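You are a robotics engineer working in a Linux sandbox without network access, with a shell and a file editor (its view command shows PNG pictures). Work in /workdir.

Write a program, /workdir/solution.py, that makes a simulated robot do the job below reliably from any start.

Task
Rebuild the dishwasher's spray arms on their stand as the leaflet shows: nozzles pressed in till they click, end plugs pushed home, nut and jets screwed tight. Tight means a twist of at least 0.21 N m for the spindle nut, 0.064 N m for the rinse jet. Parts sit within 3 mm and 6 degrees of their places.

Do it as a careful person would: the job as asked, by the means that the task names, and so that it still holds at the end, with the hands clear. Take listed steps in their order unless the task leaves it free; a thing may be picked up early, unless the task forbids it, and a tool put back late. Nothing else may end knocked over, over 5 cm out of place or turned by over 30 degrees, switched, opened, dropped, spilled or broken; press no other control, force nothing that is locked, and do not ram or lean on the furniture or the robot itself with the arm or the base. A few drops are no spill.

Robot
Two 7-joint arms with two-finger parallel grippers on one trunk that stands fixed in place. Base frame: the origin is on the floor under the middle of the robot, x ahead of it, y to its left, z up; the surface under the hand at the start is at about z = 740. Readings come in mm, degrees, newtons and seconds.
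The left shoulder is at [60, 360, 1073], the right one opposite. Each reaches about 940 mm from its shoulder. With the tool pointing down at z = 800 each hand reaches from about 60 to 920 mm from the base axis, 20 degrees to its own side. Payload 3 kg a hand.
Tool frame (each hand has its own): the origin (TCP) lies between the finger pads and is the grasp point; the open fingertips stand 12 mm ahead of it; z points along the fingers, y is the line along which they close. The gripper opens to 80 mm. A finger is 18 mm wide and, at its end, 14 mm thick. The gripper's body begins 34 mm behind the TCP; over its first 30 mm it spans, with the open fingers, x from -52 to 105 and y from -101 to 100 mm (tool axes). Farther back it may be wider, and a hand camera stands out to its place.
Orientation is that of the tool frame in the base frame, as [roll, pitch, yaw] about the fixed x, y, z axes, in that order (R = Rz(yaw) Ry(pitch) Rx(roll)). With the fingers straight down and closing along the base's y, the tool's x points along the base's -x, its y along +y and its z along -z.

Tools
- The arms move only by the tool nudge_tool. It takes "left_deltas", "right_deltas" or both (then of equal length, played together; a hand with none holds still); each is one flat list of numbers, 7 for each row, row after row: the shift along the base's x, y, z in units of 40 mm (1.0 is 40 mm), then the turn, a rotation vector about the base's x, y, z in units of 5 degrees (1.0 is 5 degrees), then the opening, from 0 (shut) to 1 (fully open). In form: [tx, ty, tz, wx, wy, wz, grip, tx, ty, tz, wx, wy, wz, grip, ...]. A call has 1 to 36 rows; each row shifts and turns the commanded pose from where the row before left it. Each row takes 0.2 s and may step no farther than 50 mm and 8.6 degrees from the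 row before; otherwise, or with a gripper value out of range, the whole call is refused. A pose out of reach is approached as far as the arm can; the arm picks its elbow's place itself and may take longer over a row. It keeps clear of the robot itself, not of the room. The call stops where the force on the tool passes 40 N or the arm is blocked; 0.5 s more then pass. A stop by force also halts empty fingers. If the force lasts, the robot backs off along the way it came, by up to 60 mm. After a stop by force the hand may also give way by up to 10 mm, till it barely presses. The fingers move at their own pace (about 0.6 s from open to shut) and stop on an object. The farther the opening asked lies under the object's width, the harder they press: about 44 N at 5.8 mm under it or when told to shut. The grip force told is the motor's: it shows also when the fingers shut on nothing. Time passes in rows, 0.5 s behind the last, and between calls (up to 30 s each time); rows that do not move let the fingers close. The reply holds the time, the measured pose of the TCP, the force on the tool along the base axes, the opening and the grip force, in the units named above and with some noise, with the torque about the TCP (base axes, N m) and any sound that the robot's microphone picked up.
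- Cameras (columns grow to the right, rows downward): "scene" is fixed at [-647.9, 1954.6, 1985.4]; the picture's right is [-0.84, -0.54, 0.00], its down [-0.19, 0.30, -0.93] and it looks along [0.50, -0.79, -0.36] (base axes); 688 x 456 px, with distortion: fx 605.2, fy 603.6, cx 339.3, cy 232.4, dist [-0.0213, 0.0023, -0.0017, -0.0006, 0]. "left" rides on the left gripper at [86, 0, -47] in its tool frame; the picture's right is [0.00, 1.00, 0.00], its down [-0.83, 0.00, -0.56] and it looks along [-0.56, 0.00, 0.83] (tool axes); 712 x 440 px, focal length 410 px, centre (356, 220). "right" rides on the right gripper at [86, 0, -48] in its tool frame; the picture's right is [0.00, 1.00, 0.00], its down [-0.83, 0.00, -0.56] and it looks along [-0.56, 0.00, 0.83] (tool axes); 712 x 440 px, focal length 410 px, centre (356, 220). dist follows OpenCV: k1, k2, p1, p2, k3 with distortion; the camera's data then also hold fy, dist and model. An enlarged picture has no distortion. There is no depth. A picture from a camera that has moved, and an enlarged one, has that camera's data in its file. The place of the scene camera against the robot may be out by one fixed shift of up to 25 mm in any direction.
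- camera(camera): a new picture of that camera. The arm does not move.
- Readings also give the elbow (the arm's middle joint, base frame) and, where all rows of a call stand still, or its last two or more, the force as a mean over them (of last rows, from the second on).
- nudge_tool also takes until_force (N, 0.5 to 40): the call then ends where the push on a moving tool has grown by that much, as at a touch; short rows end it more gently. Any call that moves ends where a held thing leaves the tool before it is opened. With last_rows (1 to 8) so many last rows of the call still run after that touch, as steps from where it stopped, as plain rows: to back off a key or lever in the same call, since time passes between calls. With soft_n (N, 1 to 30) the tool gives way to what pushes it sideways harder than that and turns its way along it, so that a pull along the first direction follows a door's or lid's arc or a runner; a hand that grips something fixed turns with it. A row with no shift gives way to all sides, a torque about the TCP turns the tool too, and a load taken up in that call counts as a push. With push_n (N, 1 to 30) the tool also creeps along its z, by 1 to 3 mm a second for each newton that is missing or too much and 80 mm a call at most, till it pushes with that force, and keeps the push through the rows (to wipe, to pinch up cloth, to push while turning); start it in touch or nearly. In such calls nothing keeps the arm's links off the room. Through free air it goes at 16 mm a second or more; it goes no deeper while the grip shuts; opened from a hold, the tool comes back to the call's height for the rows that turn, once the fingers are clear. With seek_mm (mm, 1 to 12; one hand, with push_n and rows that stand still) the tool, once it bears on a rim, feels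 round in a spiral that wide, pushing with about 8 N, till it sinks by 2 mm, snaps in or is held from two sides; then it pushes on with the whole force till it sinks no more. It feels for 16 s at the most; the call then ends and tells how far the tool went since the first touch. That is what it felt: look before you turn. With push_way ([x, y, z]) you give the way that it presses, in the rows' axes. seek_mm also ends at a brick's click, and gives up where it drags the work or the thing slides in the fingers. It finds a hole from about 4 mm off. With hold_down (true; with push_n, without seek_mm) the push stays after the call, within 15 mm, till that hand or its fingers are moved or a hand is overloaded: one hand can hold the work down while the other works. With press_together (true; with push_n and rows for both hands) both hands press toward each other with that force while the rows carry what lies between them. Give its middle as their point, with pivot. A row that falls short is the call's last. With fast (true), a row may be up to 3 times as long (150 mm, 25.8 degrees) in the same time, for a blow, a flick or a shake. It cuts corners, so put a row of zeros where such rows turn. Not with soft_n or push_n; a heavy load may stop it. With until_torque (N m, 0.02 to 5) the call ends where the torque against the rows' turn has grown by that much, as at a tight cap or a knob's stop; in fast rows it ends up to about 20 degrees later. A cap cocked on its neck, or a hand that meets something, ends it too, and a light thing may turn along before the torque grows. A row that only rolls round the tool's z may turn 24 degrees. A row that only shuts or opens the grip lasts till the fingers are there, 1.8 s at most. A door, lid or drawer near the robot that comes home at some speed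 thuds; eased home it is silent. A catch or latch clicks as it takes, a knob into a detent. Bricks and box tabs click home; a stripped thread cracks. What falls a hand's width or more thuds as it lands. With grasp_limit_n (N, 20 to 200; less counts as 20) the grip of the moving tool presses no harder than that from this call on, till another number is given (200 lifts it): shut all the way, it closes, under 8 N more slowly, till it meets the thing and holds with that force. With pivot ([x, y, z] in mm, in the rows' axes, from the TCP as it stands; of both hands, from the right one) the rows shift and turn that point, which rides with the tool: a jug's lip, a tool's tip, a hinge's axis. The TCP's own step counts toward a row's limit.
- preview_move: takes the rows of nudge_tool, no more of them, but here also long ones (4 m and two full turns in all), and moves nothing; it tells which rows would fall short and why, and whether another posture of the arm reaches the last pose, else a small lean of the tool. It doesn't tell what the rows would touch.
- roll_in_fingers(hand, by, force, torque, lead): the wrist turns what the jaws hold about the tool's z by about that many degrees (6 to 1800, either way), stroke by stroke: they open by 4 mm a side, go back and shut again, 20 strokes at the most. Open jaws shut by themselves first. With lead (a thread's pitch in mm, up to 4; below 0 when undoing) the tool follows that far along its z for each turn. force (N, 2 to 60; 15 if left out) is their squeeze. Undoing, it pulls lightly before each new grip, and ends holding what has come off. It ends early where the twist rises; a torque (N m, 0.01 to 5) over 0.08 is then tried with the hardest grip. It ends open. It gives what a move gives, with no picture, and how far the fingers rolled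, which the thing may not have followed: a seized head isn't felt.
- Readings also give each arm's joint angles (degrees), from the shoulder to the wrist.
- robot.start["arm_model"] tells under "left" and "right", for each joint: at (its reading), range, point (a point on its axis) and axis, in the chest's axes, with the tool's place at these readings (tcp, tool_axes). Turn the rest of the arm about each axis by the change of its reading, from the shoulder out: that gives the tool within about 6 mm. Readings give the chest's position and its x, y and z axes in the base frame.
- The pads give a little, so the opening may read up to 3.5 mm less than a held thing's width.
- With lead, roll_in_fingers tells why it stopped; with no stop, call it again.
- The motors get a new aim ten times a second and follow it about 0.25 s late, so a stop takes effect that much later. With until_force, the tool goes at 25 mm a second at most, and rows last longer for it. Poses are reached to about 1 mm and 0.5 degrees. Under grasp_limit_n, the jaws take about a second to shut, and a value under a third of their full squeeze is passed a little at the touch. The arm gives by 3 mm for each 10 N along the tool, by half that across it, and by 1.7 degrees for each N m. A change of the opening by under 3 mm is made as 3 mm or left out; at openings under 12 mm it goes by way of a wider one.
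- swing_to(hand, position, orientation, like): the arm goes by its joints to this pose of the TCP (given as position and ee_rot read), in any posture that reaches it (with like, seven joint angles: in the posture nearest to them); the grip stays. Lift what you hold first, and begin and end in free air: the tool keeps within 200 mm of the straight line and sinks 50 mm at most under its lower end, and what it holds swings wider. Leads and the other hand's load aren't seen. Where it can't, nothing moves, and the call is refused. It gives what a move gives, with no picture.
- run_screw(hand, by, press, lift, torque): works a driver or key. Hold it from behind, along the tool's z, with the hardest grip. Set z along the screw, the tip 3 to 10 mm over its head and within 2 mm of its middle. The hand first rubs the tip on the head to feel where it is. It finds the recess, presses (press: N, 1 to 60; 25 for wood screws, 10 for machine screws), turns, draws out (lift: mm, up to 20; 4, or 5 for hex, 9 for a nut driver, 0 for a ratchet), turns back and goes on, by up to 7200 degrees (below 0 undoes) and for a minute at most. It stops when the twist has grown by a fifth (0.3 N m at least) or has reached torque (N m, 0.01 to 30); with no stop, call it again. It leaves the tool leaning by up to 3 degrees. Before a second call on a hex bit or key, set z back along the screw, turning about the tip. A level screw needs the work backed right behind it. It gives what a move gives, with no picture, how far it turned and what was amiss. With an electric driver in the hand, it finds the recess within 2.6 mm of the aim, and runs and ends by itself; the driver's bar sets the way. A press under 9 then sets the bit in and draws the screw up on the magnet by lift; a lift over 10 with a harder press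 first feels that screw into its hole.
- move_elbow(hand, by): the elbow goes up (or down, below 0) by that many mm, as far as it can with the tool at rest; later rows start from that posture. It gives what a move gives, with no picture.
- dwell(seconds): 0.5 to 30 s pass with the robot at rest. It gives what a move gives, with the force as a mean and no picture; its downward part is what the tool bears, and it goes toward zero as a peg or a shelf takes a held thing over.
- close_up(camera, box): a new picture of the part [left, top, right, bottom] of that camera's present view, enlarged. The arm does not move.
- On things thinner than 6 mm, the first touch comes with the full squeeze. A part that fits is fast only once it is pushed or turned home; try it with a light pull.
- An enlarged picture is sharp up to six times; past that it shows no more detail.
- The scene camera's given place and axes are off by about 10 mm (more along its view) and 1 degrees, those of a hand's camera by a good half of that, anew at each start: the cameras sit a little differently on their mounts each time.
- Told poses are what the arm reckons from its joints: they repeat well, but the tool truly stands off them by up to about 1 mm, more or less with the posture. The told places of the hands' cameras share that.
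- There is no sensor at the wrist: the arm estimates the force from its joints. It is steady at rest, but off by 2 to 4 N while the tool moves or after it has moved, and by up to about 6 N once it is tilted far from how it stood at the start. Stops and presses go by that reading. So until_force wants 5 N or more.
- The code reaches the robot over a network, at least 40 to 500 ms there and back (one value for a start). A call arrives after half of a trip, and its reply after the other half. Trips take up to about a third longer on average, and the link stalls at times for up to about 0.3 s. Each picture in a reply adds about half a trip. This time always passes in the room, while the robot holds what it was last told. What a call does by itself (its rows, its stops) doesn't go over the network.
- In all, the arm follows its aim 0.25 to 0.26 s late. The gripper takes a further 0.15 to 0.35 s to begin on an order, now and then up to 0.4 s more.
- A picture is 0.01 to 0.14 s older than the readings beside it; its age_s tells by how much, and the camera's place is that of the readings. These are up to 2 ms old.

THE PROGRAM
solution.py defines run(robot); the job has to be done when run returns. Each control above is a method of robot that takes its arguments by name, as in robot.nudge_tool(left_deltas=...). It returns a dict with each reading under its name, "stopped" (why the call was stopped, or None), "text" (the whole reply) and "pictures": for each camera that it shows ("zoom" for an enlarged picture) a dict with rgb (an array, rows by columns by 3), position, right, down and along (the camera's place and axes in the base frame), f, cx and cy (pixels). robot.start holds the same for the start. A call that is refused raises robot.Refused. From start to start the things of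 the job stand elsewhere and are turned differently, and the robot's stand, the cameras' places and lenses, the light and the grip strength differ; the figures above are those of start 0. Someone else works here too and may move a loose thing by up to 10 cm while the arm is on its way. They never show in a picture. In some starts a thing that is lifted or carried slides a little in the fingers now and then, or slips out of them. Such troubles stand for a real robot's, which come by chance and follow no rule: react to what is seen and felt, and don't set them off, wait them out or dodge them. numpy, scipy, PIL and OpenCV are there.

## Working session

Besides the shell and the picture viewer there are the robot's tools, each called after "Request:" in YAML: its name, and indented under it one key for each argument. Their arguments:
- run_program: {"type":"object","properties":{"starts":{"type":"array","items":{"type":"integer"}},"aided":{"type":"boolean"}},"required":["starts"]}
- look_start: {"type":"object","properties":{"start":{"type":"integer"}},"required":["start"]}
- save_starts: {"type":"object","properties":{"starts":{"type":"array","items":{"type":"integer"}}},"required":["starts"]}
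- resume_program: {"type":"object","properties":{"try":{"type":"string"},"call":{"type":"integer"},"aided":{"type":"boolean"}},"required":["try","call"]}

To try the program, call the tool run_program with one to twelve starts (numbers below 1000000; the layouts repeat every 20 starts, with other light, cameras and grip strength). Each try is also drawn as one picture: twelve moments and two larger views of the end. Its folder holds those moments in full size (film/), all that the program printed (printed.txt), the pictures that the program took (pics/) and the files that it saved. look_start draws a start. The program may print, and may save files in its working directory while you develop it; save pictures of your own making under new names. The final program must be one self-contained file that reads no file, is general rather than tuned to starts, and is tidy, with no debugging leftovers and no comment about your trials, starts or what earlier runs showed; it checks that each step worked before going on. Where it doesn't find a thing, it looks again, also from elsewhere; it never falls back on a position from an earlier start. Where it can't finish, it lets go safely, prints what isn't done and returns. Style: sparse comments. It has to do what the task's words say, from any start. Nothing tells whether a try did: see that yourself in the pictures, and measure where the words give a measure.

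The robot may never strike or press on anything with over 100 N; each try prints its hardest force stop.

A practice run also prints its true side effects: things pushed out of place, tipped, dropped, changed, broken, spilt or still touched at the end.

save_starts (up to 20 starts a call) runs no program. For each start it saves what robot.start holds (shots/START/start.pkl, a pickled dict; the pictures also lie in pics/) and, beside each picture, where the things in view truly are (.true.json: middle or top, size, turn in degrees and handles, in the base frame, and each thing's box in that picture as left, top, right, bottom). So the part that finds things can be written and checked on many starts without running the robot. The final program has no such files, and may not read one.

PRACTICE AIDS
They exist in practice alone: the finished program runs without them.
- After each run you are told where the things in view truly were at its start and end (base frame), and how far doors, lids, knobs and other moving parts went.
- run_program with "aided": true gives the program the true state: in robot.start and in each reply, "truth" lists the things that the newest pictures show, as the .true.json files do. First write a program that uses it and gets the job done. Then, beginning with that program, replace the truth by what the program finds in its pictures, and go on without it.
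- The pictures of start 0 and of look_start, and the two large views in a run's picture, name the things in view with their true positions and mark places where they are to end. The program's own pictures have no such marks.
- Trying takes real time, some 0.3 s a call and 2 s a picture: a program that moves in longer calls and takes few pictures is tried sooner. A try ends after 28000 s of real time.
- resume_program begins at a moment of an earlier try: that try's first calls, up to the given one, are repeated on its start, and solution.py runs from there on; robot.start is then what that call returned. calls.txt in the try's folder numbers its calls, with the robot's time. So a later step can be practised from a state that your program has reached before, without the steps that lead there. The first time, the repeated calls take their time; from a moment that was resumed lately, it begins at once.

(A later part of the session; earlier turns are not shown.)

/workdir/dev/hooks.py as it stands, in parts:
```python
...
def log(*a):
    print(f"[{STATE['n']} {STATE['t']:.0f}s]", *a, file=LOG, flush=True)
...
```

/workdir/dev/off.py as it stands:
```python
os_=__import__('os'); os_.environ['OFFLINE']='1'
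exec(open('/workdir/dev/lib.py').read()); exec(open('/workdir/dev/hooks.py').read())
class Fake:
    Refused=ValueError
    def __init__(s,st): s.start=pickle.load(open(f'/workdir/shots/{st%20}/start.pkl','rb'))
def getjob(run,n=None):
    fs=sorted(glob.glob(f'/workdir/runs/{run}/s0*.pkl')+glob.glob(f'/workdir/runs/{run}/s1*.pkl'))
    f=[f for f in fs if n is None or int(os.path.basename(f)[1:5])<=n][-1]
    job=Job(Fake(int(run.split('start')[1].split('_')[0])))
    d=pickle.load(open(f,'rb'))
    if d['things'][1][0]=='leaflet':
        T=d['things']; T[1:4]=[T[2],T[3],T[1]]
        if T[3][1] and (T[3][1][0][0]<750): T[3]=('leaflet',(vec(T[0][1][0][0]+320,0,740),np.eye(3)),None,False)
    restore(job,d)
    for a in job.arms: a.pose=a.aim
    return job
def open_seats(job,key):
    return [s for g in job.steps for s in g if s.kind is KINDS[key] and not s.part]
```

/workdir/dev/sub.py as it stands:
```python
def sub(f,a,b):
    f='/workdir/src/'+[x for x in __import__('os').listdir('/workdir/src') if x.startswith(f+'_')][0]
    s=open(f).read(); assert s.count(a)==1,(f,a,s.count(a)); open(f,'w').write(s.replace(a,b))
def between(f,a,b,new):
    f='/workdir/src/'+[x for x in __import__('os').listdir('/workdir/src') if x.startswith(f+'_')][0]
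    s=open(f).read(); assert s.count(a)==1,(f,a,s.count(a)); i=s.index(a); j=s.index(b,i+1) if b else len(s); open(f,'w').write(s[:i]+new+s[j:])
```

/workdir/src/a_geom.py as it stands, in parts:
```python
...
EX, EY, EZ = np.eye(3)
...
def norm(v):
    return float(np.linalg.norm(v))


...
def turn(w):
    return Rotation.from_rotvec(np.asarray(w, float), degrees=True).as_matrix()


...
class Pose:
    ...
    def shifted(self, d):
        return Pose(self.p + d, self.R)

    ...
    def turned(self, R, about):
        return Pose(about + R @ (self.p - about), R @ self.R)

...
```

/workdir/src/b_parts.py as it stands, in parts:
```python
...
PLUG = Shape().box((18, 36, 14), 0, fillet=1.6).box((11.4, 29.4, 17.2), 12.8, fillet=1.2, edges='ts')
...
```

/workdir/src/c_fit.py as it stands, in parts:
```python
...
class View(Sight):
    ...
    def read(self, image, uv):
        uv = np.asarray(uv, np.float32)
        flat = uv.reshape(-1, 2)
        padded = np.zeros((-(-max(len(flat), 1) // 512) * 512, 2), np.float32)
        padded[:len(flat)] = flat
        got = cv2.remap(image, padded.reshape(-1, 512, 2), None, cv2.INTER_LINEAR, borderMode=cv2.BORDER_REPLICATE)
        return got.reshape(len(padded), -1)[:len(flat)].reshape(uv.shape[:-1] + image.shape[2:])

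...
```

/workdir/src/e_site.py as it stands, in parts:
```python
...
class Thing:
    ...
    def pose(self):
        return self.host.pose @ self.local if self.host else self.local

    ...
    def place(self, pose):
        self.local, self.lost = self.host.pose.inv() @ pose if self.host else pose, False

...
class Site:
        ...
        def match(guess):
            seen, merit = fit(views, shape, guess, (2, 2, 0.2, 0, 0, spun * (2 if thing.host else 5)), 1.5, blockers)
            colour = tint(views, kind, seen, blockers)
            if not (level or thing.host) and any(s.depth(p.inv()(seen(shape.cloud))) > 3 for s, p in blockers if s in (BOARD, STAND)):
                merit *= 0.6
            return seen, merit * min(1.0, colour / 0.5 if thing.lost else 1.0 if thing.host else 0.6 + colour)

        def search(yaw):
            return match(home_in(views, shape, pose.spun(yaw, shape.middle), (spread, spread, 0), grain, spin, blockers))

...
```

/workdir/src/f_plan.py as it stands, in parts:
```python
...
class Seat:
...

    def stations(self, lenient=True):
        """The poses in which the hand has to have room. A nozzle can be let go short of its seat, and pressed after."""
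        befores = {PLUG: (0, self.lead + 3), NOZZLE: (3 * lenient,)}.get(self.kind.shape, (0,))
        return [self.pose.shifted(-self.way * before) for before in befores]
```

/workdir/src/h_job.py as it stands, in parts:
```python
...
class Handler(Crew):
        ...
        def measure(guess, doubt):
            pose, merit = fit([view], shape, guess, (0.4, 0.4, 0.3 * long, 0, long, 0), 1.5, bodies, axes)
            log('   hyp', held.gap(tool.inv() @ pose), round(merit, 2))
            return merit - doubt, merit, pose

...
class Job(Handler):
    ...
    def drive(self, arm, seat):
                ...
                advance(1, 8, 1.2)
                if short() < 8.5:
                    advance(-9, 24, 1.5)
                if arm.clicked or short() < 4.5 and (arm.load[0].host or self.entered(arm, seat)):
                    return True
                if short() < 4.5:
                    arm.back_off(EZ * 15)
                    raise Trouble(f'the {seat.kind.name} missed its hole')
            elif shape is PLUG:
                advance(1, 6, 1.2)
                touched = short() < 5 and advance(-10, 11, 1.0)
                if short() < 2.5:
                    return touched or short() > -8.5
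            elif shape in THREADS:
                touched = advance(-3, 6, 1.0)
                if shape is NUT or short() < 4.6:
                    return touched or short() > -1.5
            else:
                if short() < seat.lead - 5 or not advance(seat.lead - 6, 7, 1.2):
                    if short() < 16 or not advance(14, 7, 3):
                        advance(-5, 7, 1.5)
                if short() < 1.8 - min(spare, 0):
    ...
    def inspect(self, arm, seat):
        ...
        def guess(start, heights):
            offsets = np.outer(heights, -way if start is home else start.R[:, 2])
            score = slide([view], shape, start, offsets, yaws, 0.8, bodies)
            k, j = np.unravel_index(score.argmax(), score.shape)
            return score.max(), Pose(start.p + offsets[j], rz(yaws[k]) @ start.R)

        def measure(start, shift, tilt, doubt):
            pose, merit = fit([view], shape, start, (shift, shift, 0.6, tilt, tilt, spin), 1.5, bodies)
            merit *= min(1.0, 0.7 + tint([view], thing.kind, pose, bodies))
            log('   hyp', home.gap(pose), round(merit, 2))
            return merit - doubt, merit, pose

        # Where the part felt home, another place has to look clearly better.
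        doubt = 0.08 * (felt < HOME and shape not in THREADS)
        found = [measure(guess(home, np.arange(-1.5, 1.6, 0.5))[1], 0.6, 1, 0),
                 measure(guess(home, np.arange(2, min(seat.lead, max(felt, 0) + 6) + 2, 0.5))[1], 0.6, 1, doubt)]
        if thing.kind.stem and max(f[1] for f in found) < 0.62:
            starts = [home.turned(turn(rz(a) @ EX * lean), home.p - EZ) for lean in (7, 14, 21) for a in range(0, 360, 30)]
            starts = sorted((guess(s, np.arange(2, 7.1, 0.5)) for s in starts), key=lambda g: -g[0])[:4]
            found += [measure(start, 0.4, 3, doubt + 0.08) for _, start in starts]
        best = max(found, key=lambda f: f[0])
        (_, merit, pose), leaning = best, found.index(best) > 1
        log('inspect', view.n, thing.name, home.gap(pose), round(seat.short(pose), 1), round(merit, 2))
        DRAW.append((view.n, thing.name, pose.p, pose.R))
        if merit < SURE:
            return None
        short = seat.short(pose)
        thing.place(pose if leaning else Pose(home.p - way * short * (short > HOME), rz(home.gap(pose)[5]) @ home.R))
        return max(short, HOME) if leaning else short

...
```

```bash
cd /workdir; cut -c1-520 runs/036_start38/log.txt | grep -av "sight\|preview" | sed -e "s/q\[[^]]*\]//" | tail -60 | cut -c1-420
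```

```text
[463 812s]   . nudge_tool {'right_deltas': 3} [507.7, -177.2, 786.7] [179.7, -0.1, -106.8] F[-1.2, -1.3, 1.5] T[0.03, 0.02, -0.05] w52.3 g0.2  head pan, tilt: [-1.8, 49.8]
[464 813s]   . nudge_tool {'right_deltas': 3} [507.8, -177.1, 785.6] [-179.9, 0.1, -106.8] F[-1.1, -0.3, 2.3] T[-0.1, 0.16, -0.11] w52.3 g0.1  head pan, tilt: [-1.8, 49.8]
[465 815s]   . nudge_tool {'right_deltas': 2} [507.8, -177.1, 785.7] [-179.9, 0.1, -106.8] F[-1.1, -0.3, 2.5] T[-0.11, 0.16, -0.11] w35.5 g24.9  head pan, tilt: [-1.8, 49.8]
[466 817s]   . swing_to {'hand': 'left', 'position': [620.0, 280.0, 1060.0], 'orientation': [180, 0, 180], 'like': [2.5861606527771994, 3.641512694913873, 5.65179540495232, 115.71067393899408, -0.42894973626136, 60.65542895013614, 8.458095182779573]} [619.5, 281.0, 1060.4] [179.9, 0.1, -180.0] F[2.6, 1.3, -1.4] T[-0.18, 0.26, 0.04] w42.5 g0.1  head pan, tilt: [-1.8, 49.8]
[467 824s]   . nudge_tool {'left_deltas': 25} [599.2, 118.5, 830.4] [-179.8, 0.0, 72.9] F[3.1, 0.3, -0.6] T[0.05, 0.35, 0.02] w52.3 g0.0  head pan, tilt: [-1.8, 49.8]
[468 824s] TRUTH [('spray arm stand', [552.0, -31.0, 793.0], -107.0, 0), ('steel wash arm', [553.0, -29.0, 788.0], -107.0, 0), ('arm end plug', [511.0, -168.0, 782.0], -107.0, 177), ('arm end plug', [595.0, 109.0, 783.0], 73.0, 177), ('blue wash nozzle', [529.0, -108.0, 795.0], -120.0, 0), ('blue wash nozzle', [539.0, -75.0, 795.0], 164.0, 0), ('blue wash nozzle', [577.0, 49.0, 795.0], -105.0, 0), ('blue wash nozzle'
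[469 826s]   . nudge_tool {'left_deltas': 3} [598.7, 119.1, 809.4] [-179.8, 0.0, 72.9] F[2.9, 0.2, -0.5] T[0.0, 0.26, -0.12] w52.3 g0.1  head pan, tilt: [-1.8, 49.8]
[470 827s]   . nudge_tool {'left_deltas': 3} [598.4, 119.1, 810.5] [179.7, -0.1, 73.4] F[3.6, -1.0, -0.2] T[0.15, 0.35, -0.14] w52.3 g0.0  head pan, tilt: [-1.8, 49.8]
[471 828s]   . nudge_tool {'left_deltas': 3} [597.7, 119.2, 809.5] [-179.8, 0.0, 72.9] F[3.4, 0.2, -1.6] T[0.11, 0.37, -0.14] w52.3 g0.1  head pan, tilt: [-1.8, 49.8]
[472 829s]   . nudge_tool {'left_deltas': 3} [597.6, 120.2, 810.7] [-179.8, 0.0, 72.9] F[2.6, 0.4, -1.1] T[0.11, 0.33, -0.02] w52.3 g0.0  head pan, tilt: [-1.8, 49.8]
[473 831s]   . nudge_tool {'left_deltas': 7} [598.1, 119.9, 785.8] [179.9, -0.1, 73.3] F[1.8, 0.0, -2.2] T[-0.09, 0.32, -0.01] w52.3 g0.0  head pan, tilt: [-1.8, 49.8]
[474 832s]   . nudge_tool {'left_deltas': 3} [598.1, 119.9, 785.9] [179.9, -0.1, 73.3] F[1.8, -0.1, -2.3] T[-0.09, 0.31, -0.01] w52.3 g0.1  head pan, tilt: [-1.8, 49.8]
[475 834s]   . nudge_tool {'left_deltas': 3} [597.9, 118.4, 785.8] [179.9, -0.1, 72.8] F[1.9, 0.2, -1.5] T[-0.1, 0.33, -0.01] w52.3 g0.0  head pan, tilt: [-1.8, 49.8]
[476 835s]   . nudge_tool {'left_deltas': 3} [598.0, 120.0, 786.8] [-179.9, 0.3, 73.2] F[2.0, -0.3, -2.1] T[-0.09, 0.36, 0.22] w52.3 g0.0  head pan, tilt: [-1.8, 49.8]
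[477 837s]   . nudge_tool {'left_deltas': 2} [598.0, 120.0, 786.8] [-179.9, 0.3, 73.2] F[2.2, -0.3, -2.1] T[-0.09, 0.38, 0.23] w35.5 g24.8  head pan, tilt: [-1.8, 49.8]
[478 839s]   . nudge_tool {'left_deltas': 25, 'until_force': 10} [596.9, 117.1, 786.8] [-179.9, 0.0, 73.2] F[4.2, 1.0, -2.2] T[-0.03, 0.54, 0.1] w35.5 g24.9  head pan, tilt: [-1.8, 49.8] stopped in row 9 (left hand): the force on the tool changed by as much as was asked; the commanded pose now lies on the row's line, as far along as the tool got
[478 839s] pushed 10 [ 4.2  1.  -2.2] False
[479 841s]   . nudge_tool {'right_deltas': 25, 'until_force': 6} [508.4, -177.0, 785.4] [-179.9, -0.2, -106.8] F[-1.4, -1.5, 2.4] T[-0.11, 0.22, -0.08] w35.5 g25.2  head pan, tilt: [-1.8, 49.8] stopped in row 7 (right hand): the force on the tool changed by as much as was asked; the commanded pose now lies on the row's line, as far along as the tool got
[479 841s] pushedR 10 [-1.4 -1.5  2.4] False
[480 841s] TRUTH [('spray arm stand', [552.0, -31.0, 793.0], -107.0, 0), ('steel wash arm', [554.0, -29.0, 788.0], -107.0, 0), ('arm end plug', [512.0, -167.0, 782.0], -107.0, 177), ('arm end plug', [595.0, 109.0, 783.0], 73.0, 177), ('blue wash nozzle', [530.0, -108.0, 795.0], -120.0, 0), ('blue wash nozzle', [540.0, -75.0, 795.0], 164.0, 0), ('blue wash nozzle', [577.0, 49.0, 796.0], -105.0, 0), ('blue wash nozzle'
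[481 842s]   . nudge_tool {'left_deltas': 1} [598.2, 120.6, 786.9] [-179.9, 0.1, 73.2] F[3.9, 1.3, -1.6] T[-0.21, 0.34, 0.01] w35.5 g25.1  head pan, tilt: [-1.8, 49.8]
[482 843s]   . nudge_tool {'right_deltas': 1} [507.5, -178.2, 785.9] [-179.9, -0.2, -106.8] F[-0.8, -0.8, 0.9] T[0.02, 0.37, -0.14] w35.5 g24.8  head pan, tilt: [-1.8, 49.8]
[483 847s]   . nudge_tool {'left_deltas': 25, 'until_force': 20} [597.0, 115.0, 787.1] [-179.8, -0.6, 73.6] F[5.7, 3.0, -0.9] T[-0.27, 0.52, 0.03] w35.5 g25.3  head pan, tilt: [-1.8, 49.8] stopped in row 18 (left hand): the force on the tool changed by as much as was asked; the commanded pose now lies on the row's line, as far along as the tool got
[483 847s] pushed 20 [ 5.7  3.  -0.9] False
[484 848s]   . nudge_tool {'right_deltas': 25, 'until_force': 6} [507.1, -180.0, 785.9] [-180.0, -0.5, -106.8] F[-0.9, -1.2, 1.5] T[-0.16, 0.36, -0.06] w35.5 g25.1  head pan, tilt: [-1.8, 49.8] stopped in row 5 (right hand): the force on the tool changed by as much as was asked; the commanded pose now lies on the row's line, as far along as the tool got
[484 848s] pushedR 20 [-0.9 -1.2  1.5] False
[485 848s] TRUTH [('spray arm stand', [552.0, -31.0, 793.0], -107.0, 0), ('steel wash arm', [552.0, -32.0, 788.0], -107.0, 0), ('arm end plug', [510.0, -170.0, 782.0], -107.0, 178), ('arm end plug', [594.0, 106.0, 783.0], 73.0, 179), ('blue wash nozzle', [528.0, -111.0, 795.0], -120.0, 0), ('blue wash nozzle', [538.0, -78.0, 795.0], 164.0, 0), ('blue wash nozzle', [576.0, 46.0, 796.0], -105.0, 0), ('blue wash nozzle'
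[486 849s]   . nudge_tool {'left_deltas': 1} [597.3, 116.8, 787.0] [-180.0, -0.1, 73.0] F[4.4, -1.1, -0.8] T[0.11, 0.46, 0.05] w35.5 g25.1  head pan, tilt: [-1.8, 49.8]
[487 850s]   . nudge_tool {'right_deltas': 1} [507.0, -180.7, 785.8] [-180.0, -0.5, -106.8] F[-0.6, -0.4, 1.5] T[-0.06, 0.33, -0.04] w35.5 g25.4  head pan, tilt: [-1.8, 49.8]
[488 855s]   . nudge_tool {'left_deltas': 25, 'until_force': 30} [596.8, 110.9, 787.5] [-179.9, -0.5, 73.5] F[4.9, 0.9, -1.3] T[0.08, 0.57, 0.01] w35.5 g24.9  head pan, tilt: [-1.8, 49.8] stopped in row 21 (left hand): the force on the tool changed by as much as was asked; the commanded pose now lies on the row's line, as far along as the tool got
[488 855s] pushed 30 [ 4.9  0.9 -1.3] False
[489 856s]   . nudge_tool {'right_deltas': 25, 'until_force': 6} [506.5, -181.7, 786.0] [179.9, -0.8, -106.9] F[0.1, -0.8, 1.3] T[-0.17, 0.25, -0.06] w35.5 g25.1  head pan, tilt: [-1.8, 49.8] stopped in row 5 (right hand): the force on the tool changed by as much as was asked; the commanded pose now lies on the row's line, as far along as the tool got
[489 856s] pushedR 30 [ 0.1 -0.8  1.3] False
[490 856s] TRUTH [('spray arm stand', [552.0, -34.0, 793.0], -107.0, 0), ('steel wash arm', [552.0, -34.0, 788.0], -107.0, 0), ('arm end plug', [510.0, -172.0, 782.0], -107.0, 178), ('arm end plug', [594.0, 104.0, 783.0], 73.0, 180), ('blue wash nozzle', [528.0, -113.0, 795.0], -121.0, 0), ('blue wash nozzle', [538.0, -80.0, 795.0], 164.0, 0), ('blue wash nozzle', [576.0, 44.0, 796.0], -105.0, 0), ('blue wash nozzle'
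[491 857s]   . nudge_tool {'left_deltas': 1} [596.7, 114.0, 787.2] [-180.0, -0.2, 73.3] F[2.7, 0.0, -1.7] T[0.17, 0.29, 0.06] w35.5 g25.3  head pan, tilt: [-1.8, 49.8]
[492 858s]   . nudge_tool {'right_deltas': 1} [506.4, -183.0, 785.9] [179.9, -0.8, -107.0] F[0.6, -0.2, 1.3] T[-0.14, 0.4, -0.01] w35.5 g25.3  head pan, tilt: [-1.8, 49.8]
[493 864s]   . nudge_tool {'left_deltas': 25, 'until_force': 37} [595.5, 105.5, 787.4] [-179.9, -0.6, 73.5] F[3.8, 2.6, -0.3] T[0.0, 0.48, 0.01] w35.5 g25.1  head pan, tilt: [-1.8, 49.8] stopped in row 25 (left hand): the force on the tool changed by as much as was asked; the commanded pose now lies on the row's line, as far along as the tool got
[493 864s] pushed 37 [ 3.8  2.6 -0.3] False
[494 866s]   . nudge_tool {'right_deltas': 25, 'until_force': 6} [505.4, -187.6, 786.1] [179.8, -1.3, -107.1] F[0.5, -0.6, 0.9] T[-0.11, 0.32, 0.04] w35.5 g24.9  head pan, tilt: [-1.8, 49.8] stopped in row 5 (right hand): the force on the tool changed by as much as was asked; the commanded pose now lies on the row's line, as far along as the tool got
[494 866s] pushedR 37 [ 0.5 -0.6  0.9] False
[495 866s] TRUTH [('spray arm stand', [551.0, -40.0, 793.0], -107.0, 0), ('steel wash arm', [551.0, -40.0, 788.0], -107.0, 0), ('arm end plug', [509.0, -178.0, 782.0], -107.0, 179), ('arm end plug', [592.0, 98.0, 783.0], 73.0, 180), ('blue wash nozzle', [527.0, -118.0, 795.0], -121.0, 0), ('blue wash nozzle', [537.0, -86.0, 795.0], 164.0, 0), ('blue wash nozzle', [575.0, 38.0, 796.0], -105.0, 0), ('blue wash nozzle',
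[496 867s]   . nudge_tool {'left_deltas': 1} [595.0, 108.3, 787.3] [179.9, -0.2, 73.5] F[4.5, 0.9, -0.6] T[-0.11, 0.61, 0.1] w35.5 g25.3  head pan, tilt: [-1.8, 49.8]
[497 868s]   . nudge_tool {'right_deltas': 1} [505.6, -188.7, 786.0] [179.8, -1.3, -107.1] F[-0.2, -1.2, 0.9] T[0.02, 0.24, 0.06] w35.5 g24.7  head pan, tilt: [-1.8, 49.8]
[498 868s]   . nudge_tool {'left_deltas': 1} [596.3, 111.3, 787.2] [179.9, -0.2, 73.5] F[3.4, 0.7, -0.9] T[-0.08, 0.3, -0.13] w35.5 g25.2  head pan, tilt: [-1.8, 49.8]
[499 869s]   . nudge_tool {'right_deltas': 1} [504.0, -192.8, 785.8] [179.8, -1.3, -107.1] F[1.4, -0.6, 1.4] T[0.01, 0.27, -0.19] w35.5 g24.5  head pan, tilt: [-1.8, 49.8]
[499 869s] pull [ 3.4  0.7 -0.9] [ 1.4 -0.6  1.4]
[500 869s] TRUTH [('spray arm stand', [551.0, -40.0, 793.0], -107.0, 0), ('steel wash arm', [551.0, -40.0, 788.0], -107.0, 0), ('arm end plug', [507.0, -184.0, 782.0], -107.0, 179), ('arm end plug', [593.0, 102.0, 783.0], 73.0, 180), ('blue wash nozzle', [527.0, -118.0, 795.0], -120.0, 0), ('blue wash nozzle', [537.0, -86.0, 795.0], 164.0, 0), ('blue wash nozzle', [574.0, 38.0, 796.0], -105.0, 0), ('blue wash nozzle'
[501 870s]   . nudge_tool {'left_deltas': 1} [597.7, 115.1, 787.3] [179.9, -0.2, 73.5] F[4.0, -0.3, -1.3] T[-0.08, 0.42, -0.07] w35.5 g25.2  head pan, tilt: [-1.8, 49.8]
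[502 871s]   . nudge_tool {'right_deltas': 1} [502.6, -196.7, 785.8] [179.8, -1.3, -107.1] F[0.4, -1.1, 1.9] T[-0.03, 0.29, -0.21] w35.5 g24.7  head pan, tilt: [-1.8, 49.8]
[502 871s] pull [ 4.  -0.3 -1.3] [ 0.4 -1.1  1.9]
[503 871s] TRUTH [('spray arm stand', [551.0, -40.0, 793.0], -107.0, 0), ('steel wash arm', [551.0, -40.0, 788.0], -107.0, 0), ('arm end plug', [506.0, -187.0, 782.0], -107.0, 179), ('arm end plug', [595.0, 106.0, 783.0], 73.0, 180), ('blue wash nozzle', [527.0, -118.0, 795.0], -120.0, 0), ('blue wash nozzle', [537.0, -86.0, 795.0], 164.0, 0), ('blue wash nozzle', [574.0, 38.0, 796.0], -105.0, 0), ('blue wash nozzle'
[504 872s]   . nudge_tool {'left_deltas': 1} [598.9, 119.2, 787.4] [179.9, -0.2, 73.5] F[2.4, -0.2, -1.1] T[-0.19, 0.28, -0.04] w35.5 g25.0  head pan, tilt: [-1.8, 49.8]
[505 872s]   . nudge_tool {'right_deltas': 1} [501.4, -200.3, 785.9] [179.8, -1.3, -107.1] F[0.6, -1.2, 1.8] T[-0.05, 0.38, -0.13] w35.5 g24.9  head pan, tilt: [-1.8, 49.8]
[505 872s] pull [ 2.4 -0.2 -1.1] [ 0.6 -1.2  1.8]
[506 872s] TRUTH [('spray arm stand', [551.0, -40.0, 793.0], -107.0, 0), ('steel wash arm', [551.0, -40.0, 788.0], -107.0, 0), ('arm end plug', [504.0, -191.0, 782.0], -107.0, 179), ('arm end plug', [596.0, 110.0, 783.0], 73.0, 180), ('blue wash nozzle', [527.0, -118.0, 795.0], -121.0, 0), ('blue wash nozzle', [537.0, -86.0, 795.0], 164.0, 0), ('blue wash nozzle', [574.0, 38.0, 796.0], -105.0, 0), ('blue wash nozzle'
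[507 874s]   . nudge_tool {'right_deltas': 2} [501.4, -200.5, 785.9] [179.8, -1.3, -107.1] F[0.6, -1.4, 1.8] T[-0.01, 0.41, -0.14] w50.4 g0.0  head pan, tilt: [-1.8, 49.8]
[508 876s]   . nudge_tool {'right_deltas': 8} [501.3, -200.4, 845.8] [179.8, -1.3, -107.2] F[0.1, -0.3, 0.4] T[-0.04, 0.09, -0.15] w50.4 g0.0  head pan, tilt: [-1.8, 49.8]
[509 877s]   . nudge_tool {'left_deltas': 2} [598.8, 119.3, 787.3] [179.9, -0.2, 73.5] F[1.5, 0.7, -0.9] T[-0.22, 0.24, 0.02] w50.4 g0.0  head pan, tilt: [-1.8, 49.8]
[510 880s]   . nudge_tool {'left_deltas': 8} [598.4, 119.5, 847.9] [179.9, -0.2, 73.5] F[3.0, 0.9, -0.9] T[-0.13, 0.35, -0.12] w50.4 g0.0  head pan, tilt: [-1.8, 49.8]
[511 880s] TRUTH [('spray arm stand', [551.0, -40.0, 793.0], -107.0, 0), ('steel wash arm', [551.0, -40.0, 788.0], -107.0, 0), ('arm end plug', [472.0, -285.0, 755.0], -92.0, 90), ('arm end plug', [622.0, 137.0, 756.0], -116.0, 38), ('blue wash nozzle', [527.0, -118.0, 795.0], -121.0, 0), ('blue wash nozzle', [537.0, -86.0, 795.0], 164.0, 0), ('blue wash nozzle', [574.0, 38.0, 795.0], -105.0, 0), ('blue wash nozzle',
```

```bash
cd /workdir; rm -rf /tmp/src_bak8; cp -r src /tmp/src_bak8; python3 dev/insp.py plug 035_44 035_23 035_26 035_28 035_36 035_38 035_39 > /tmp/insp_old.txt 2>&1; python3 - <<'E'
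exec(open('/workdir/dev/sub.py').read())
sub('f',"""    def stations(self, lenient=True):""","""    def drooping(self, short):
        \"\"\"How a plug hangs in its hole when it is that far short of home.\"\"\"
        sag = np.cross(self.way, EZ) * 52 / (14.5 - short)
        return self.pose.shifted(-self.way * short - 0.3 * EZ).turned(turn(sag), self.mouth - 6 * EZ)

    def stations(self, lenient=True):""")
sub('h',"""        found = [measure(guess(home, np.arange(-1.5, 1.6, 0.5))[1], 0.6, 1, 0),
                 measure(guess(home, np.arange(2, min(seat.lead, max(felt, 0) + 6) + 2, 0.5))[1], 0.6, 1, doubt)]
""","""        if shape is PLUG:
            found = [measure(seat.drooping(short), 0.8, 1, doubt * short / 10) for short in np.arange(0, 11, 1.5)]
        else:
            found = [measure(guess(home, np.arange(-1.5, 1.6, 0.5))[1], 0.6, 1, 0),
                     measure(guess(home, np.arange(2, min(seat.lead, max(felt, 0) + 6) + 2, 0.5))[1], 0.6, 1, doubt)]
""")
sub('h',"""        (_, merit, pose), leaning = best, found.index(best) > 1
""","""        (_, merit, pose), leaning = best, thing.kind.stem and found.index(best) > 1
""")
sub('h',"""        thing.place(pose if leaning else Pose(""","""        thing.place(pose if leaning or shape is PLUG else Pose(""")
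E
python3 dev/insp.py plug 035_44 035_23 035_26 035_28 035_36 035_38 035_39 2>&1 | tee /tmp/insp_new.txt
```

```text
035_start44 450 end plug old 2.1 0.7 new -0.9 0.83 true 0.2 177 
035_start44 505 end plug old -1.5 0.69 new 0.5 0.84 true 0.4 177 
035_start44 793 end plug old 1.7 0.62 new 1.6 0.67 true 1.3 176 
035_start44 814 end plug old 2.0 0.71 new -0.7 0.8 true 1.3 177 
035_start44 818 end plug old 1.7 0.34 new 2.5 0.62 true 2.5 176 
035_start44 822 end plug old 2.0 0.28 new 2.4 0.51 true 2.5 176 
035_start44 826 end plug old 1.8 0.41 new 2.2 0.57 true 2.5 176 
035_start44 830 end plug old 1.9 0.4 new 2.9 0.58 true 2.5 176 
035_start44 836 end plug old 2.5 0.35 new 2.3 0.51 true 2.5 176 
035_start23 389 end plug old -0.9 0.44 new 7.7 0.6 true 8.7 171 
035_start23 443 end plug old 0.4 0.69 new -0.0 0.66 true 0.5 177 
035_start23 835 end plug old -0.1 0.36 new -0.2 0.28 true 4.3 13   <<<
035_start23 839 end plug old -0.1 0.25 new 5.3 0.36 true 4.3 13   <<<
035_start23 843 end plug old -0.5 0.18 new -0.5 0.32 true 4.3 13   <<<
035_start23 847 end plug old -0.6 0.33 new 0.7 0.47 true 4.3 13   <<<
035_start23 855 end plug old 2.4 0.5 new 2.3 0.64 true 2.7 176 
035_start23 872 end plug old 0.6 0.62 new 0.2 0.7 true 0.7 177 
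035_start23 879 end plug old 6.2 0.32 new 5.1 0.31 true 4.3 13   <<<
035_start26 368 end plug old 0.7 0.58 new -0.3 0.67 true 0.5 177 
035_start26 414 end plug old -0.1 0.68 new 0.4 0.79 true 0.5 177 
035_start26 661 end plug old 1.2 0.56 new 0.9 0.67 true 1.5 176 
035_start26 682 end plug old 1.1 0.59 new 0.2 0.78 true 1.5 177 
035_start26 686 end plug old 1.7 0.41 new 1.6 0.69 true 2.5 176   <<<
035_start26 690 end plug old 1.8 0.47 new 1.8 0.68 true 2.5 176   <<<
035_start26 712 end plug old -1.0 0.64 new 0.5 0.83 true 0.4 177 
035_start28 435 end plug old 1.3 0.56 new -0.6 0.77 true 0.3 177 
035_start28 512 end plug old -0.9 0.7 new 1.7 0.76 true 0.6 177 
035_start28 750 end plug old 0.8 0.6 new 0.5 0.64 true 0.6 177 
035_start28 754 end plug old 1.2 0.47 new 1.1 0.67 true 2.7 176   <<<
035_start28 776 end plug old -1.6 0.62 new 1.5 0.73 true 1.8 177 
035_start36 432 end plug old -0.1 0.84 new 0.4 0.9 true 0.4 177 
035_start36 482 end plug old -1.5 0.8 new 0.5 0.9 true 0.1 3 
035_start36 775 end plug old 1.8 0.57 new 1.6 0.73 true 2.0 4   <<<
035_start36 799 end plug old 0.7 0.7 new -0.6 0.75 true 1.1 3 
035_start36 803 end plug old 3.2 0.45 new 2.6 0.62 true 3.3 176 
035_start36 824 end plug old -0.0 0.86 new 0.3 0.87 true 1.1 177 
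035_start38 376 end plug old 1.4 0.61 new -0.5 0.64 true 0.9 177 
035_start38 453 end plug old -0.6 0.75 new -0.1 0.57 true 1.2 177 
035_start38 688 end plug old 1.4 0.61 new 1.0 0.7 true 1.9 176 
035_start38 706 end plug old -0.4 0.67 new -0.8 0.7 true 0.9 177 
035_start38 713 end plug old 1.7 0.55 new 1.0 0.66 true 1.2 176 
035_start38 734 end plug old 0.3 0.59 new 0.3 0.65 true 0.2 177 
035_start39 488 end plug old -0.3 0.61 new 0.2 0.74 true 0.2 177 
035_start39 538 end plug old -0.6 0.76 new 1.0 0.92 true 1.5 177 
035_start39 763 end plug old 1.0 0.58 new 0.7 0.61 true 1.2 177 
035_start39 783 end plug old 0.3 0.69 new -0.2 0.81 true 0.9 177 
035_start39 787 end plug old 1.4 0.63 new 0.9 0.77 true 1.5 177 
035_start39 810 end plug old -0.1 0.7 new -0.1 0.73 true 0.2 177 
```

```bash
cd /workdir; cat > /tmp/pp.py <<'E'
import sys,glob,pickle,re,numpy as np
for run in sys.argv[1:]:
    L=open(f'/workdir/runs/{run}/log.txt',errors='ignore').read().split('\n')
    ev={}
    for l in L:
        m=re.match(r'\[(\d+) (\d+)s\] (grip [a-z ]+|rolled|advance -\d+ \d+)',l)
        if m: ev[int(m[1])]=m[3].replace('grip ','G:').replace('advance','A')
    ax=None; last={}; out=[]
    for f in sorted(glob.glob(f'/workdir/runs/{run}/v*.pkl')):
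        n=int(f[-8:-4]); tr=pickle.load(open(f,'rb'))['truth'] or []
        w=[t for t in tr if 'wash arm' in t['name']]
        if not w or w[0]['centre'][2]<785: continue
        c=np.array(w[0]['centre'])
        for t in tr:
            if 'plug' in t['name']:
                d=np.array(t['centre'])-c
                if abs(np.hypot(*d[:2])-144)<8 and abs(d[2]+5.5)<2:
                    if ax is None: ax=d; n0=n
                    k='AB'[int(d@ax<0)]; v=round(np.hypot(*d[:2])-144,1)
                    if k not in last or abs(v-last[k])>0.75:
                        out+= [ev.pop(e) for e in sorted(ev) if n0<e<=n]+[f'<{n} {k}={v}>']; last[k]=v
    print(run,' '.join(o.strip() for o in out if not o.startswith('A ') or '11' in o))
E
python3 /tmp/pp.py 035_start{26,28,36,38,39,31,25,35,37}
```

```text
035_start26 <367 A=0.5> G:end plug G:end plug A -10 11 <413 B=0.5> G:wash arm <442 A=1.5> G:wash arm <462 B=1.5> <462 A=0.5> G:square coupling G:rinse arm G:thrust ring G:spindle nut rolled rolled rolled G:rinse jet <618 B=2.5> rolled <621 A=1.5> rolled G:rinse jet rolled rolled G:end plug A -10 11 G:end plug A -10 11 <711 B=0.4>
035_start28 <434 A=0.3> G:end plug G:end plug G:end plug A -10 11 <511 B=0.6> G:wash arm <537 B=1.8> G:wash arm <556 B=0.8> G:square coupling G:rinse arm G:thrust ring G:spindle nut <674 A=1.8> rolled rolled <680 A=0.6> <680 B=1.8> rolled G:rinse jet <708 B=2.7> rolled rolled G:rinse jet rolled rolled G:end plug A -10 11 <775 B=1.8>
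035_start36 <431 A=0.4> G:end plug G:end plug A -10 11 <481 B=0.1> <481 A=1.3> G:wash arm G:wash arm G:wash arm <559 B=1.8> G:square coupling <593 A=2.3> G:rinse arm <625 B=0.8> G:thrust ring G:spindle nut <697 B=1.8> rolled rolled <703 B=0.8> <703 A=3.3> rolled G:rinse jet rolled <736 B=1.8> rolled G:rinse jet rolled rolled G:end plug A -10 11 G:end plug A -10 11 <823 A=1.1>
035_start38 <375 A=0.9> G:end plug G:end plug G:end plug A -10 11 <452 B=1.2> G:wash arm <473 B=0.2> G:wash arm <493 B=1.2> <493 A=-0.0> G:square coupling <527 A=0.9> G:rinse arm G:thrust ring G:spindle nut rolled <616 A=1.9> rolled <619 A=0.9> rolled G:rinse jet rolled rolled G:rinse jet <673 A=1.9> rolled rolled G:end plug A -10 11 <705 A=0.9> G:end plug A -10 11 <733 B=0.2>
035_start39 <487 A=0.2> G:end plug G:end plug A -10 11 <537 B=1.5> G:wash arm G:square coupling <597 B=0.5> G:rinse arm G:thrust ring G:spindle nut rolled rolled rolled G:rinse jet rolled rolled G:rinse jet rolled <755 A=1.5> rolled G:end plug A -10 11 G:end plug A -10 11 <809 A=0.2>
035_start31 <432 A=0.5> G:end plug G:end plug A -10 11 <479 B=0.1> G:wash arm <508 B=1.4> G:square coupling <540 B=0.5> G:rinse arm G:thrust ring G:spindle nut rolled rolled <638 A=1.5>
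035_start25 <463 A=0.7> G:end plug G:end plug A -10 11 <517 B=0.7> G:wash arm G:wash arm <562 A=2.0> G:wash arm G:square coupling G:rinse arm G:thrust ring G:spindle nut G:spindle nut G:spindle nut G:spindle nut G:spindle nut <791 B=1.6> rolled rolled rolled G:rinse jet rolled rolled G:rinse jet rolled <859 A=3.3> rolled G:end plug A -10 11 <888 A=1.0> G:end plug A -10 11 <916 B=0.7>
035_start35 <466 A=-0.0> G:end plug G:end plug A -10 11 <516 A=0.9> <516 B=-0.0> G:wash arm <544 A=1.7> G:wash arm <565 A=0.7> <565 B=1.9> G:square coupling <597 A=1.7> G:rinse arm G:thrust ring G:spindle nut rolled rolled rolled G:rinse jet <718 B=2.7> rolled rolled G:rinse jet <752 A=2.7> <752 B=1.7> rolled rolled G:end plug A -10 11 G:end plug A -10 11 <814 A=0.5>
035_start37 <400 A=0.7> G:end plug G:end plug G:end plug A -10 11 <473 B=1.0> G:wash arm <492 B=0.1> G:square coupling <522 B=1.0>
```

```bash
cd /workdir; for r in runs/02[3-9]* runs/03[0-5]*; do grep -a "advance 1 6\|advance -10 11\|grip end plug\|inspect.*end plug" $r/log.txt | sed -e 's/^\[\([0-9]*\) [0-9]*s\] //' | awk -v r=$r '/^grip/{if(s~/6 True/)print r, s; s=""} /^advance/{s=s" | "$2" "$3" "$4" "$5} /^inspect/{s=s" insp "$(NF-1)} END{if(s~/6 True/)print r, s}' | cut -c1-200; done; cat runs/02[3-9]*/log.txt runs/03[0-5]*/log.txt | grep -ac "advance 1 6"
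```

```text
runs/024_start14  | 1 6 False 1.9 | 1 6 True -1.9 insp 0.48
runs/026_start12  | 1 6 True 8.7 | 1 6 True -4.0 insp 0.46
runs/026_start15  | 1 6 True 18.8 | 1 6 True 18.1 | 1 6 True 17.8 | 1 6 True 17.8 | 1 6 True 19.0 | 1 6 True 18.7 | 1 6 True 18.2 | 1 6 True 18.3 | 1 6 True 17.1 | 1 6 True 1.3 insp 0.58
runs/026_start17  | 1 6 True 5.9 | 1 6 False -0.2 insp 0.4 insp 0.39 insp 0.37 insp 0.63
runs/026_start19  | 1 6 True 15.1 | 1 6 True 15.0 | 1 6 True 14.8 | 1 6 True 14.9 | 1 6 True 18.7 | 1 6 True 18.3 | 1 6 True 18.0 | 1 6 True 18.0
runs/026_start19  | 1 6 True 19.1 | 1 6 True 19.0 | 1 6 True 18.9 | 1 6 True 18.8 | 1 6 True 18.9 | 1 6 True 18.8 | 1 6 True 18.5 | 1 6 True 18.5 | 1 6 True 18.9 | 1 6 True 18.7 | 1 6 True 18.7 | 1 6 
runs/026_start19  | 1 6 True 18.3 | 1 6 False 3.0 insp 0.57 insp 0.55 insp 0.53
runs/026_start3  | 1 6 True 9.2 | 1 6 False 0.6 | 1 6 True 9.6 | 1 6 False -0.1 | 1 6 True 9.5 | 1 6 False 0.4
runs/026_start3  | 1 6 True 12.8 | 1 6 False 0.4 insp 0.46
runs/026_start3  | 1 6 True 6.1 | 1 6 True 4.0 | 1 6 False 1.7
runs/026_start8  | 1 6 True 17.9 | 1 6 True 17.7 | 1 6 True 17.5 | 1 6 True 17.4 | 1 6 True 18.9 | 1 6 True 18.7 | 1 6 True 18.7 | 1 6 True 18.5
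runs/027_start16  | 1 6 True 11.2 | 1 6 False 0.4 | -10 11 True -3.5 insp 0.9 insp 1.1
runs/027_start18  | 1 6 True 8.7 | 1 6 False 2.9 | -10 11 True -4.8 insp 5.8 insp 10.0
runs/027_start18  | 1 6 True 7.8 | 1 6 False 2.5 | -10 11 False -9.3 insp 3.9
runs/032_start30  | 1 6 True 13.2 | 1 6 False 0.0 | -10 11 True -3.3 insp -1.0
runs/032_start49  | 1 6 True 12.3 | 1 6 True 6.4 | 1 6 False -2.5 | -10 11 False -3.3 insp -1.2
runs/032_start51  | 1 6 True 14.9 | 1 6 True 8.0 | 1 6 False 2.0 | -10 11 False -8.6 | 1 6 True 10.8 | 1 6 False 0.4 | -10 11 True -0.2 insp 5.8 insp 4.7
runs/032_start51  | 1 6 True 2.3 | -10 11 True 1.0 insp 0.4
runs/033_start51  | 1 6 True 16.3 | 1 6 False 1.4 | -10 11 True 0.3 insp -2.0
runs/035_start23  | 1 6 True 12.0 | 1 6 True 5.7 | 1 6 False 2.2 | -10 11 True -1.1 insp -0.9
196grep: runs/023_start14/log.txt: No such file or directory
```

```bash
cd /workdir; cat > /tmp/pj.py <<'E'
import sys,glob,pickle,re,os,numpy as np
for run in sorted(glob.glob('/workdir/runs/02[7-9]*')+glob.glob('/workdir/runs/03[0-5]*')):
    if not os.path.exists(run+'/log.txt'): continue
    L=open(run+'/log.txt',errors='ignore').read().split('\n')
    for k,l in enumerate(L):
        m=re.match(r'\[(\d+) \d+s\] over ',l)
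        if not m: continue
        nxt=[x for x in L[k:k+4] if 'advance 1 6' in x]
        if not nxt: continue
        mo=[x for x in L[:k] if ' mouth ' in x][-1]; n=int(mo.split(' mouth ')[1].split()[0])
        d=pickle.load(open(f'{run}/v{n:04d}.pkl','rb')); tp,tR=d['tool']
        pl=min((t for t in d['truth'] if 'plug' in t['name']),key=lambda t:np.linalg.norm(t['centre']-tp),default=None)
        push=[x for x in L[k:k+4] if 'until_force' in x][0]
        pos=[float(x) for x in re.search(r'\} \[([^]]*)\]',push)[1].split(',')]
        a=nxt[0].split('advance 1 6 ')[1].split()[:2]
        ld=[x for x in L[:k] if ' load ' in x][-1].split('plug')[1][:60]
        if pl: print(os.path.basename(run),m[1],a,'tilt',pl['tilt'],'true z at push',round(pl['centre'][2]-tp[2]+pos[2]-783,1),'pitch',round(np.degrees(np.arcsin(tR[2,0]))),ld,'<<<' if a[0]=='True' else '')
E
python3 /tmp/pj.py | awk '{print}' > /tmp/pj.txt; grep "<<<" /tmp/pj.txt; grep -v "<<<" /tmp/pj.txt | awk '{print $6}' | sort -n | uniq -c | tr '\n' ';'; echo; grep -v "<<<" /tmp/pj.txt | awk '{print int($11*2+100.5)/2-50}' | sort -n | uniq -c | tr '\n' ';'
```

```text
027_start16 476 ['True', '11.2'] tilt 180 true z at push -0.4 pitch 0  [-0.06 -0.16 -0.09  0.   -0.   -0.  ] 0.44 35.5 <<<
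027_start18 417 ['True', '8.7'] tilt 167 true z at push -0.4 pitch 8  [-0.08  0.09 -0.11  0.    0.   -0.  ] 0.33 34.9 <<<
032_start30 484 ['True', '13.2'] tilt 180 true z at push 0.8 pitch 0  [-0.31  0.   -0.54 -0.   -0.   -0.  ] 0.75 35.3 <<<
032_start49 420 ['True', '12.3'] tilt 167 true z at push 0.2 pitch 0  [  0.46  -0.11  -2.71   0.   -13.     0.  ] 0.51 35.3 <<<
032_start51 414 ['True', '14.9'] tilt 180 true z at push -0.4 pitch 0  [ 0.58 -0.   -2.26 -0.   13.   -0.  ] 0.86 35.3 <<<
032_start51 435 ['True', '10.8'] tilt 173 true z at push 1.9 pitch -13  [ 0.19 -0.    0.33  0.   -0.   -0.  ] 0.89 35.3 <<<
033_start51 582 ['True', '16.3'] tilt 179 true z at push 2.4 pitch 7  [-0.   -0.13 -0.01  0.    0.   -0.  ] 0.72 35.3 <<<
035_start23 374 ['True', '12.0'] tilt 167 true z at push -1.2 pitch 0  [-0.22  0.   -0.42 -0.   -0.   -0.  ] 0.85 35.5 <<<
      3 0;      1 167;      1 178;      9 179;     40 180;
      1 -2.5;      1 -1;     12 -0.5;     26 0;     12 0.5;      2 1;
```

```bash
cd /workdir; W=150 dev/lg 035_start23 335 | head -24; W=150 dev/lg 032_start51 385 | head -28;  W=150 dev/lg 032_start49 395 | head -26
```

```text
[337 649s]   . nudge_tool {'left_deltas': 7, 'until_force': 9} [591.5, 306.9, 774.3] [179.9, 14.9, 90.6] F[0.2, 1.1, 1.0] T[-0.02, 0.19, 0.13] w49.9 g
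[342 656s] grip end plug 35.3 36 [ 0.04 -0.34  0.57  0.1  -0.19 -0.12]
[347 671s]   . nudge_tool {'left_deltas': 15, 'until_force': 5} [651.2, 11.4, 756.6] [180.0, -45.0, -120.0] F[2.4, -1.1, 0.1] T[0.07, 0.48, -0.4] w35.
[347 671s] laid [-0.14  0.42 -0.68 -0.    0.    0.  ] [ 2.4 -1.1  0.1]
[350 675s] plan end plug left 1.1 final [645.   0. 749.] [60. -0.] [507.82 234.45 782.86] [-99.   0.] [-5.85  0.    2.  ] 36 7.0
[351 675s]   . preview_move {'left_deltas': 17} every row is in reach
[352 675s]   . preview_move {'left_deltas': 26} every row is in reach
[354 681s] sight 354 end plug [ 3.97  8.33 -0.04  0.    0.   -1.65] 0.44
[355 681s] sight 355 end plug [ 0.35  0.51 -0.    0.    0.    0.96] 0.47
[360 690s]   . nudge_tool {'left_deltas': 7, 'until_force': 9} [649.8, 10.4, 754.5] [179.9, -0.3, -120.4] F[0.5, 0.9, 1.1] T[-0.06, 0.13, 0.13] w50.3 
[365 697s] grip end plug 35.5 36 [ 0.06  0.03 -0.51 -0.09  0.05  0.09]
[368 705s] sight 368 stand [ 1.36  1.44 -0.04 -0.    0.    0.19] 0.82
[370 708s]    hyp [-0.22  0.   -0.42 -0.   -0.   -0.  ] 0.85
[370 708s] load 370 end plug [-0.22  0.   -0.42 -0.   -0.   -0.  ] 0.85 35.5
[371 708s] sight 371 stand [ 0.14  0.26 -0.07  0.    0.    0.16] 0.74
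[371 708s] sight 371 wash arm [-0.57 -0.33  0.01 -0.   -0.   -0.03] 0.84
[372 708s] mouth 372 wash arm [ 0.01 -0.06 -0.02] 0.85
[374 713s] over [-0.31 -0.06 -0.02 -0.11 -0.04 -0.03] [0.4 0.7 1.9]
[375 716s]   . nudge_tool {'left_deltas': 15, 'until_force': 6} [509.2, 246.0, 787.8] [-179.9, -0.1, 81.7] F[0.9, 1.8, -0.9] T[-0.09, 0.09, -0.03] w35
[375 716s] advance 1 6 True 12.0 [ 0.9  1.8 -0.9] False
[377 727s]   . nudge_tool {'left_deltas': 4, 'push_n': 9, 'push_way': [-0.14550359147798758, -0.98935620764056, -0.0017318400833968301], 'seek_mm': 3}
[379 730s]   . nudge_tool {'left_deltas': 5, 'until_force': 6} [510.3, 239.4, 791.3] [-179.3, 0.0, 81.6] F[0.5, 2.9, 0.1] T[-0.12, 0.16, -0.12] w35.5 
[379 730s] advance 1 6 True 5.7 [0.5 2.9 0.1] False
[381 748s]   . nudge_tool {'left_deltas': 4, 'push_n': 9, 'push_way': [-0.14550359147798758, -0.98935620764056, -0.0017318400833968301], 'seek_mm': 3}
[386 810s]   . nudge_tool {'left_deltas': 15, 'until_force': 5} [690.0, 416.8, 776.5] [-179.8, -44.7, -90.1] F[0.2, 0.2, -0.1] T[0.03, -0.15, 0.5] w35
[386 810s] laid [ 0.   -0.27 -1.09  0.3  -0.14  0.04] [ 0.2  0.2 -0.1]
[389 814s] plan end plug left 0.8 final [690.   405.   769.07] [90. -0.] [ 439.95 -102.97  783.26] [29. -0.] [-5.85  0.    2.  ] 36 7.0
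[390 814s]   . preview_move {'left_deltas': 17} every row is in reach
[391 814s]   . preview_move {'left_deltas': 22} every row is in reach
[393 820s] sight 393 board [ 0.67  0.57 -0.    0.    0.   -0.01] 0.87
[393 820s] sight 393 end plug [ 0.92  6.23 -0.06  0.    0.   -2.74] 0.57
[394 820s] sight 394 end plug [ 0.11  0.5  -0.23  0.    0.   -0.  ] 0.63
[399 830s]   . nudge_tool {'left_deltas': 7, 'until_force': 9} [690.7, 413.2, 774.5] [-179.8, 0.0, -92.8] F[0.2, -0.3, -0.7] T[0.11, -0.13, 0.3] w50.4
[402 834s] grip end plug 35.3 36 [-0.02 -0.12 -0.23  0.01  0.3  -0.05]
[405 842s] sight 405 stand [-0.25  0.33  0.01  0.   -0.   -0.08] 0.62
[407 844s]    hyp [-0.14 -0.   -0.25 -0.   -0.    0.  ] 0.55
[407 844s]    hyp [ 0.1   0.   -0.57 -0.   -0.    0.  ] 0.61
[407 844s]    hyp [ 0.58 -0.   -2.26 -0.   13.   -0.  ] 0.86
[407 844s] load 407 end plug [ 0.58 -0.   -2.26 -0.   13.   -0.  ] 0.86 35.3
[408 844s] sight 408 stand [-5.16 -2.92  0.04  0.   -0.   -0.07] 0.48
[408 844s] sight 408 wash arm [ 4.67  2.39  0.02  0.    0.   -0.25] 0.86
[409 844s] mouth 409 wash arm [0.08 0.03 0.01] 0.89
[414 855s] over [0.29 0.25 0.85 0.03 0.15 0.15] [ 2.  -0.8 -2. ]
[415 857s]   . nudge_tool {'left_deltas': 15, 'until_force': 6} [427.1, -108.5, 787.6] [179.9, 12.9, -151.4] F[-0.6, -1.2, -1.5] T[0.19, -0.06, 0.32] 
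[415 857s] advance 1 6 True 14.9 [-0.6 -1.2 -1.5] False
[417 869s]   . nudge_tool {'left_deltas': 4, 'push_n': 9, 'push_way': [0.8790267630024049, 0.476772325436811, 0.0003156312515056995], 'seek_mm': 3} [4
[418 870s]   . nudge_tool {'left_deltas': 6, 'until_force': 6} [434.4, -107.3, 787.2] [179.9, 12.5, -151.1] F[0.0, -1.5, -3.2] T[0.08, 0.08, 0.07] w35
[418 870s] advance 1 6 True 8.0 [ 0.  -1.5 -3.2] False
[420 889s]   . nudge_tool {'left_deltas': 4, 'push_n': 9, 'push_way': [0.8790267630024049, 0.476772325436811, 0.0003156312515056995], 'seek_mm': 3} [4
[421 890s]   . nudge_tool {'left_deltas': 2, 'until_force': 6} [440.1, -105.2, 789.5] [-179.6, 12.1, -151.1] F[-10.1, -0.3, -3.8] T[-0.29, 0.15, 0.24]
[421 890s] advance 1 6 False 2.0 [-10.1  -0.3  -3.8] False
[422 893s]   . nudge_tool {'left_deltas': 12, 'until_force': 11} [450.3, -101.8, 789.0] [-179.3, 12.0, -151.3] F[-9.7, -5.9, -2.8] T[-0.22, 0.13, 0.17
[395 722s] plan end plug left 0.7 final [710.   320.   768.99] [-90.   0.] [678.13  72.16 782.88] [62. -0.] [-11.05  -0.     4.5 ] 36 7.0
[396 722s]   . preview_move {'left_deltas': 11} every row is in reach
[397 722s]   . preview_move {'left_deltas': 23} every row is in reach
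[399 726s] sight 399 board [-0.35 -0.43 -0.    0.    0.    0.02] 0.8
[399 726s] sight 399 end plug [ -0.99   6.3    3.27 -13.     0.13  -1.12] 0.49
[400 726s] sight 400 end plug [ 0.44  0.04 -3.36 13.   -0.12  1.16] 0.45
[403 732s]   . nudge_tool {'left_deltas': 7, 'until_force': 9} [708.5, 330.2, 779.7] [-180.0, -0.1, 90.1] F[-1.6, -0.6, -0.3] T[0.23, -0.3, 0.25] w50.
[408 738s] grip end plug 35.3 36 [ 0.25  0.66  0.24 -0.3   0.1  -0.04]
[411 746s] sight 411 stand [0. 0. 0. 0. 0. 0.] None
[413 748s]    hyp [ 0.24  0.32  0.31 -0.   -0.    0.  ] 0.34
[413 748s]    hyp [-0.24  0.03  1.94 -0.   -0.    0.  ] 0.38
[413 748s]    hyp [  0.46  -0.11  -2.71   0.   -13.     0.  ] 0.51
[413 748s] load 413 end plug [  0.46  -0.11  -2.71   0.   -13.     0.  ] 0.51 35.3
[414 748s] sight 414 stand [0. 0. 0. 0. 0. 0.] None
[414 748s] sight 414 wash arm [-1.22 -0.82 -0.17 -0.   -0.   -0.27] 0.59
[415 748s] mouth 415 wash arm [ 0.12  0.16 -0.68] 0.84
[420 756s] over [-0.54  0.11  0.76  0.02  0.02  0.09] [-1.3  0.2 -1. ]
[421 759s]   . nudge_tool {'left_deltas': 15, 'until_force': 6} [680.8, 77.6, 794.4] [179.9, 0.1, -118.1] F[-1.1, 1.8, -1.2] T[-0.04, -0.13, -0.02] w3
[421 759s] advance 1 6 True 12.3 [-1.1  1.8 -1.2] False
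[423 765s]   . nudge_tool {'left_deltas': 4, 'push_n': 9, 'push_way': [-0.47083220344380117, -0.8822213696300805, -0.0015783434800223037], 'seek_mm': 
[424 767s]   . nudge_tool {'left_deltas': 5, 'until_force': 6} [678.5, 72.1, 797.0] [179.9, 0.3, -117.8] F[-0.2, 0.8, -1.9] T[0.03, -0.13, -0.16] w35.
[424 767s] advance 1 6 True 6.4 [-0.2  0.8 -1.9] False
[426 785s]   . nudge_tool {'left_deltas': 4, 'push_n': 9, 'push_way': [-0.47083220344380117, -0.8822213696300805, -0.0015783434800223037], 'seek_mm': 
[427 786s]   . nudge_tool {'left_deltas': 3, 'until_force': 6} [672.9, 65.2, 795.9] [-179.7, -0.3, -118.6] F[-0.6, 0.6, -2.2] T[0.0, -0.02, 0.1] w35.3
[427 786s] advance 1 6 False -2.5 [-0.6  0.6 -2.2] False
[428 788s]   . nudge_tool {'left_deltas': 8, 'until_force': 11} [672.9, 64.2, 796.5] [-179.8, 0.1, -118.2] F[4.0, 8.5, -1.9] T[0.21, -0.04, 0.09] w35.
```

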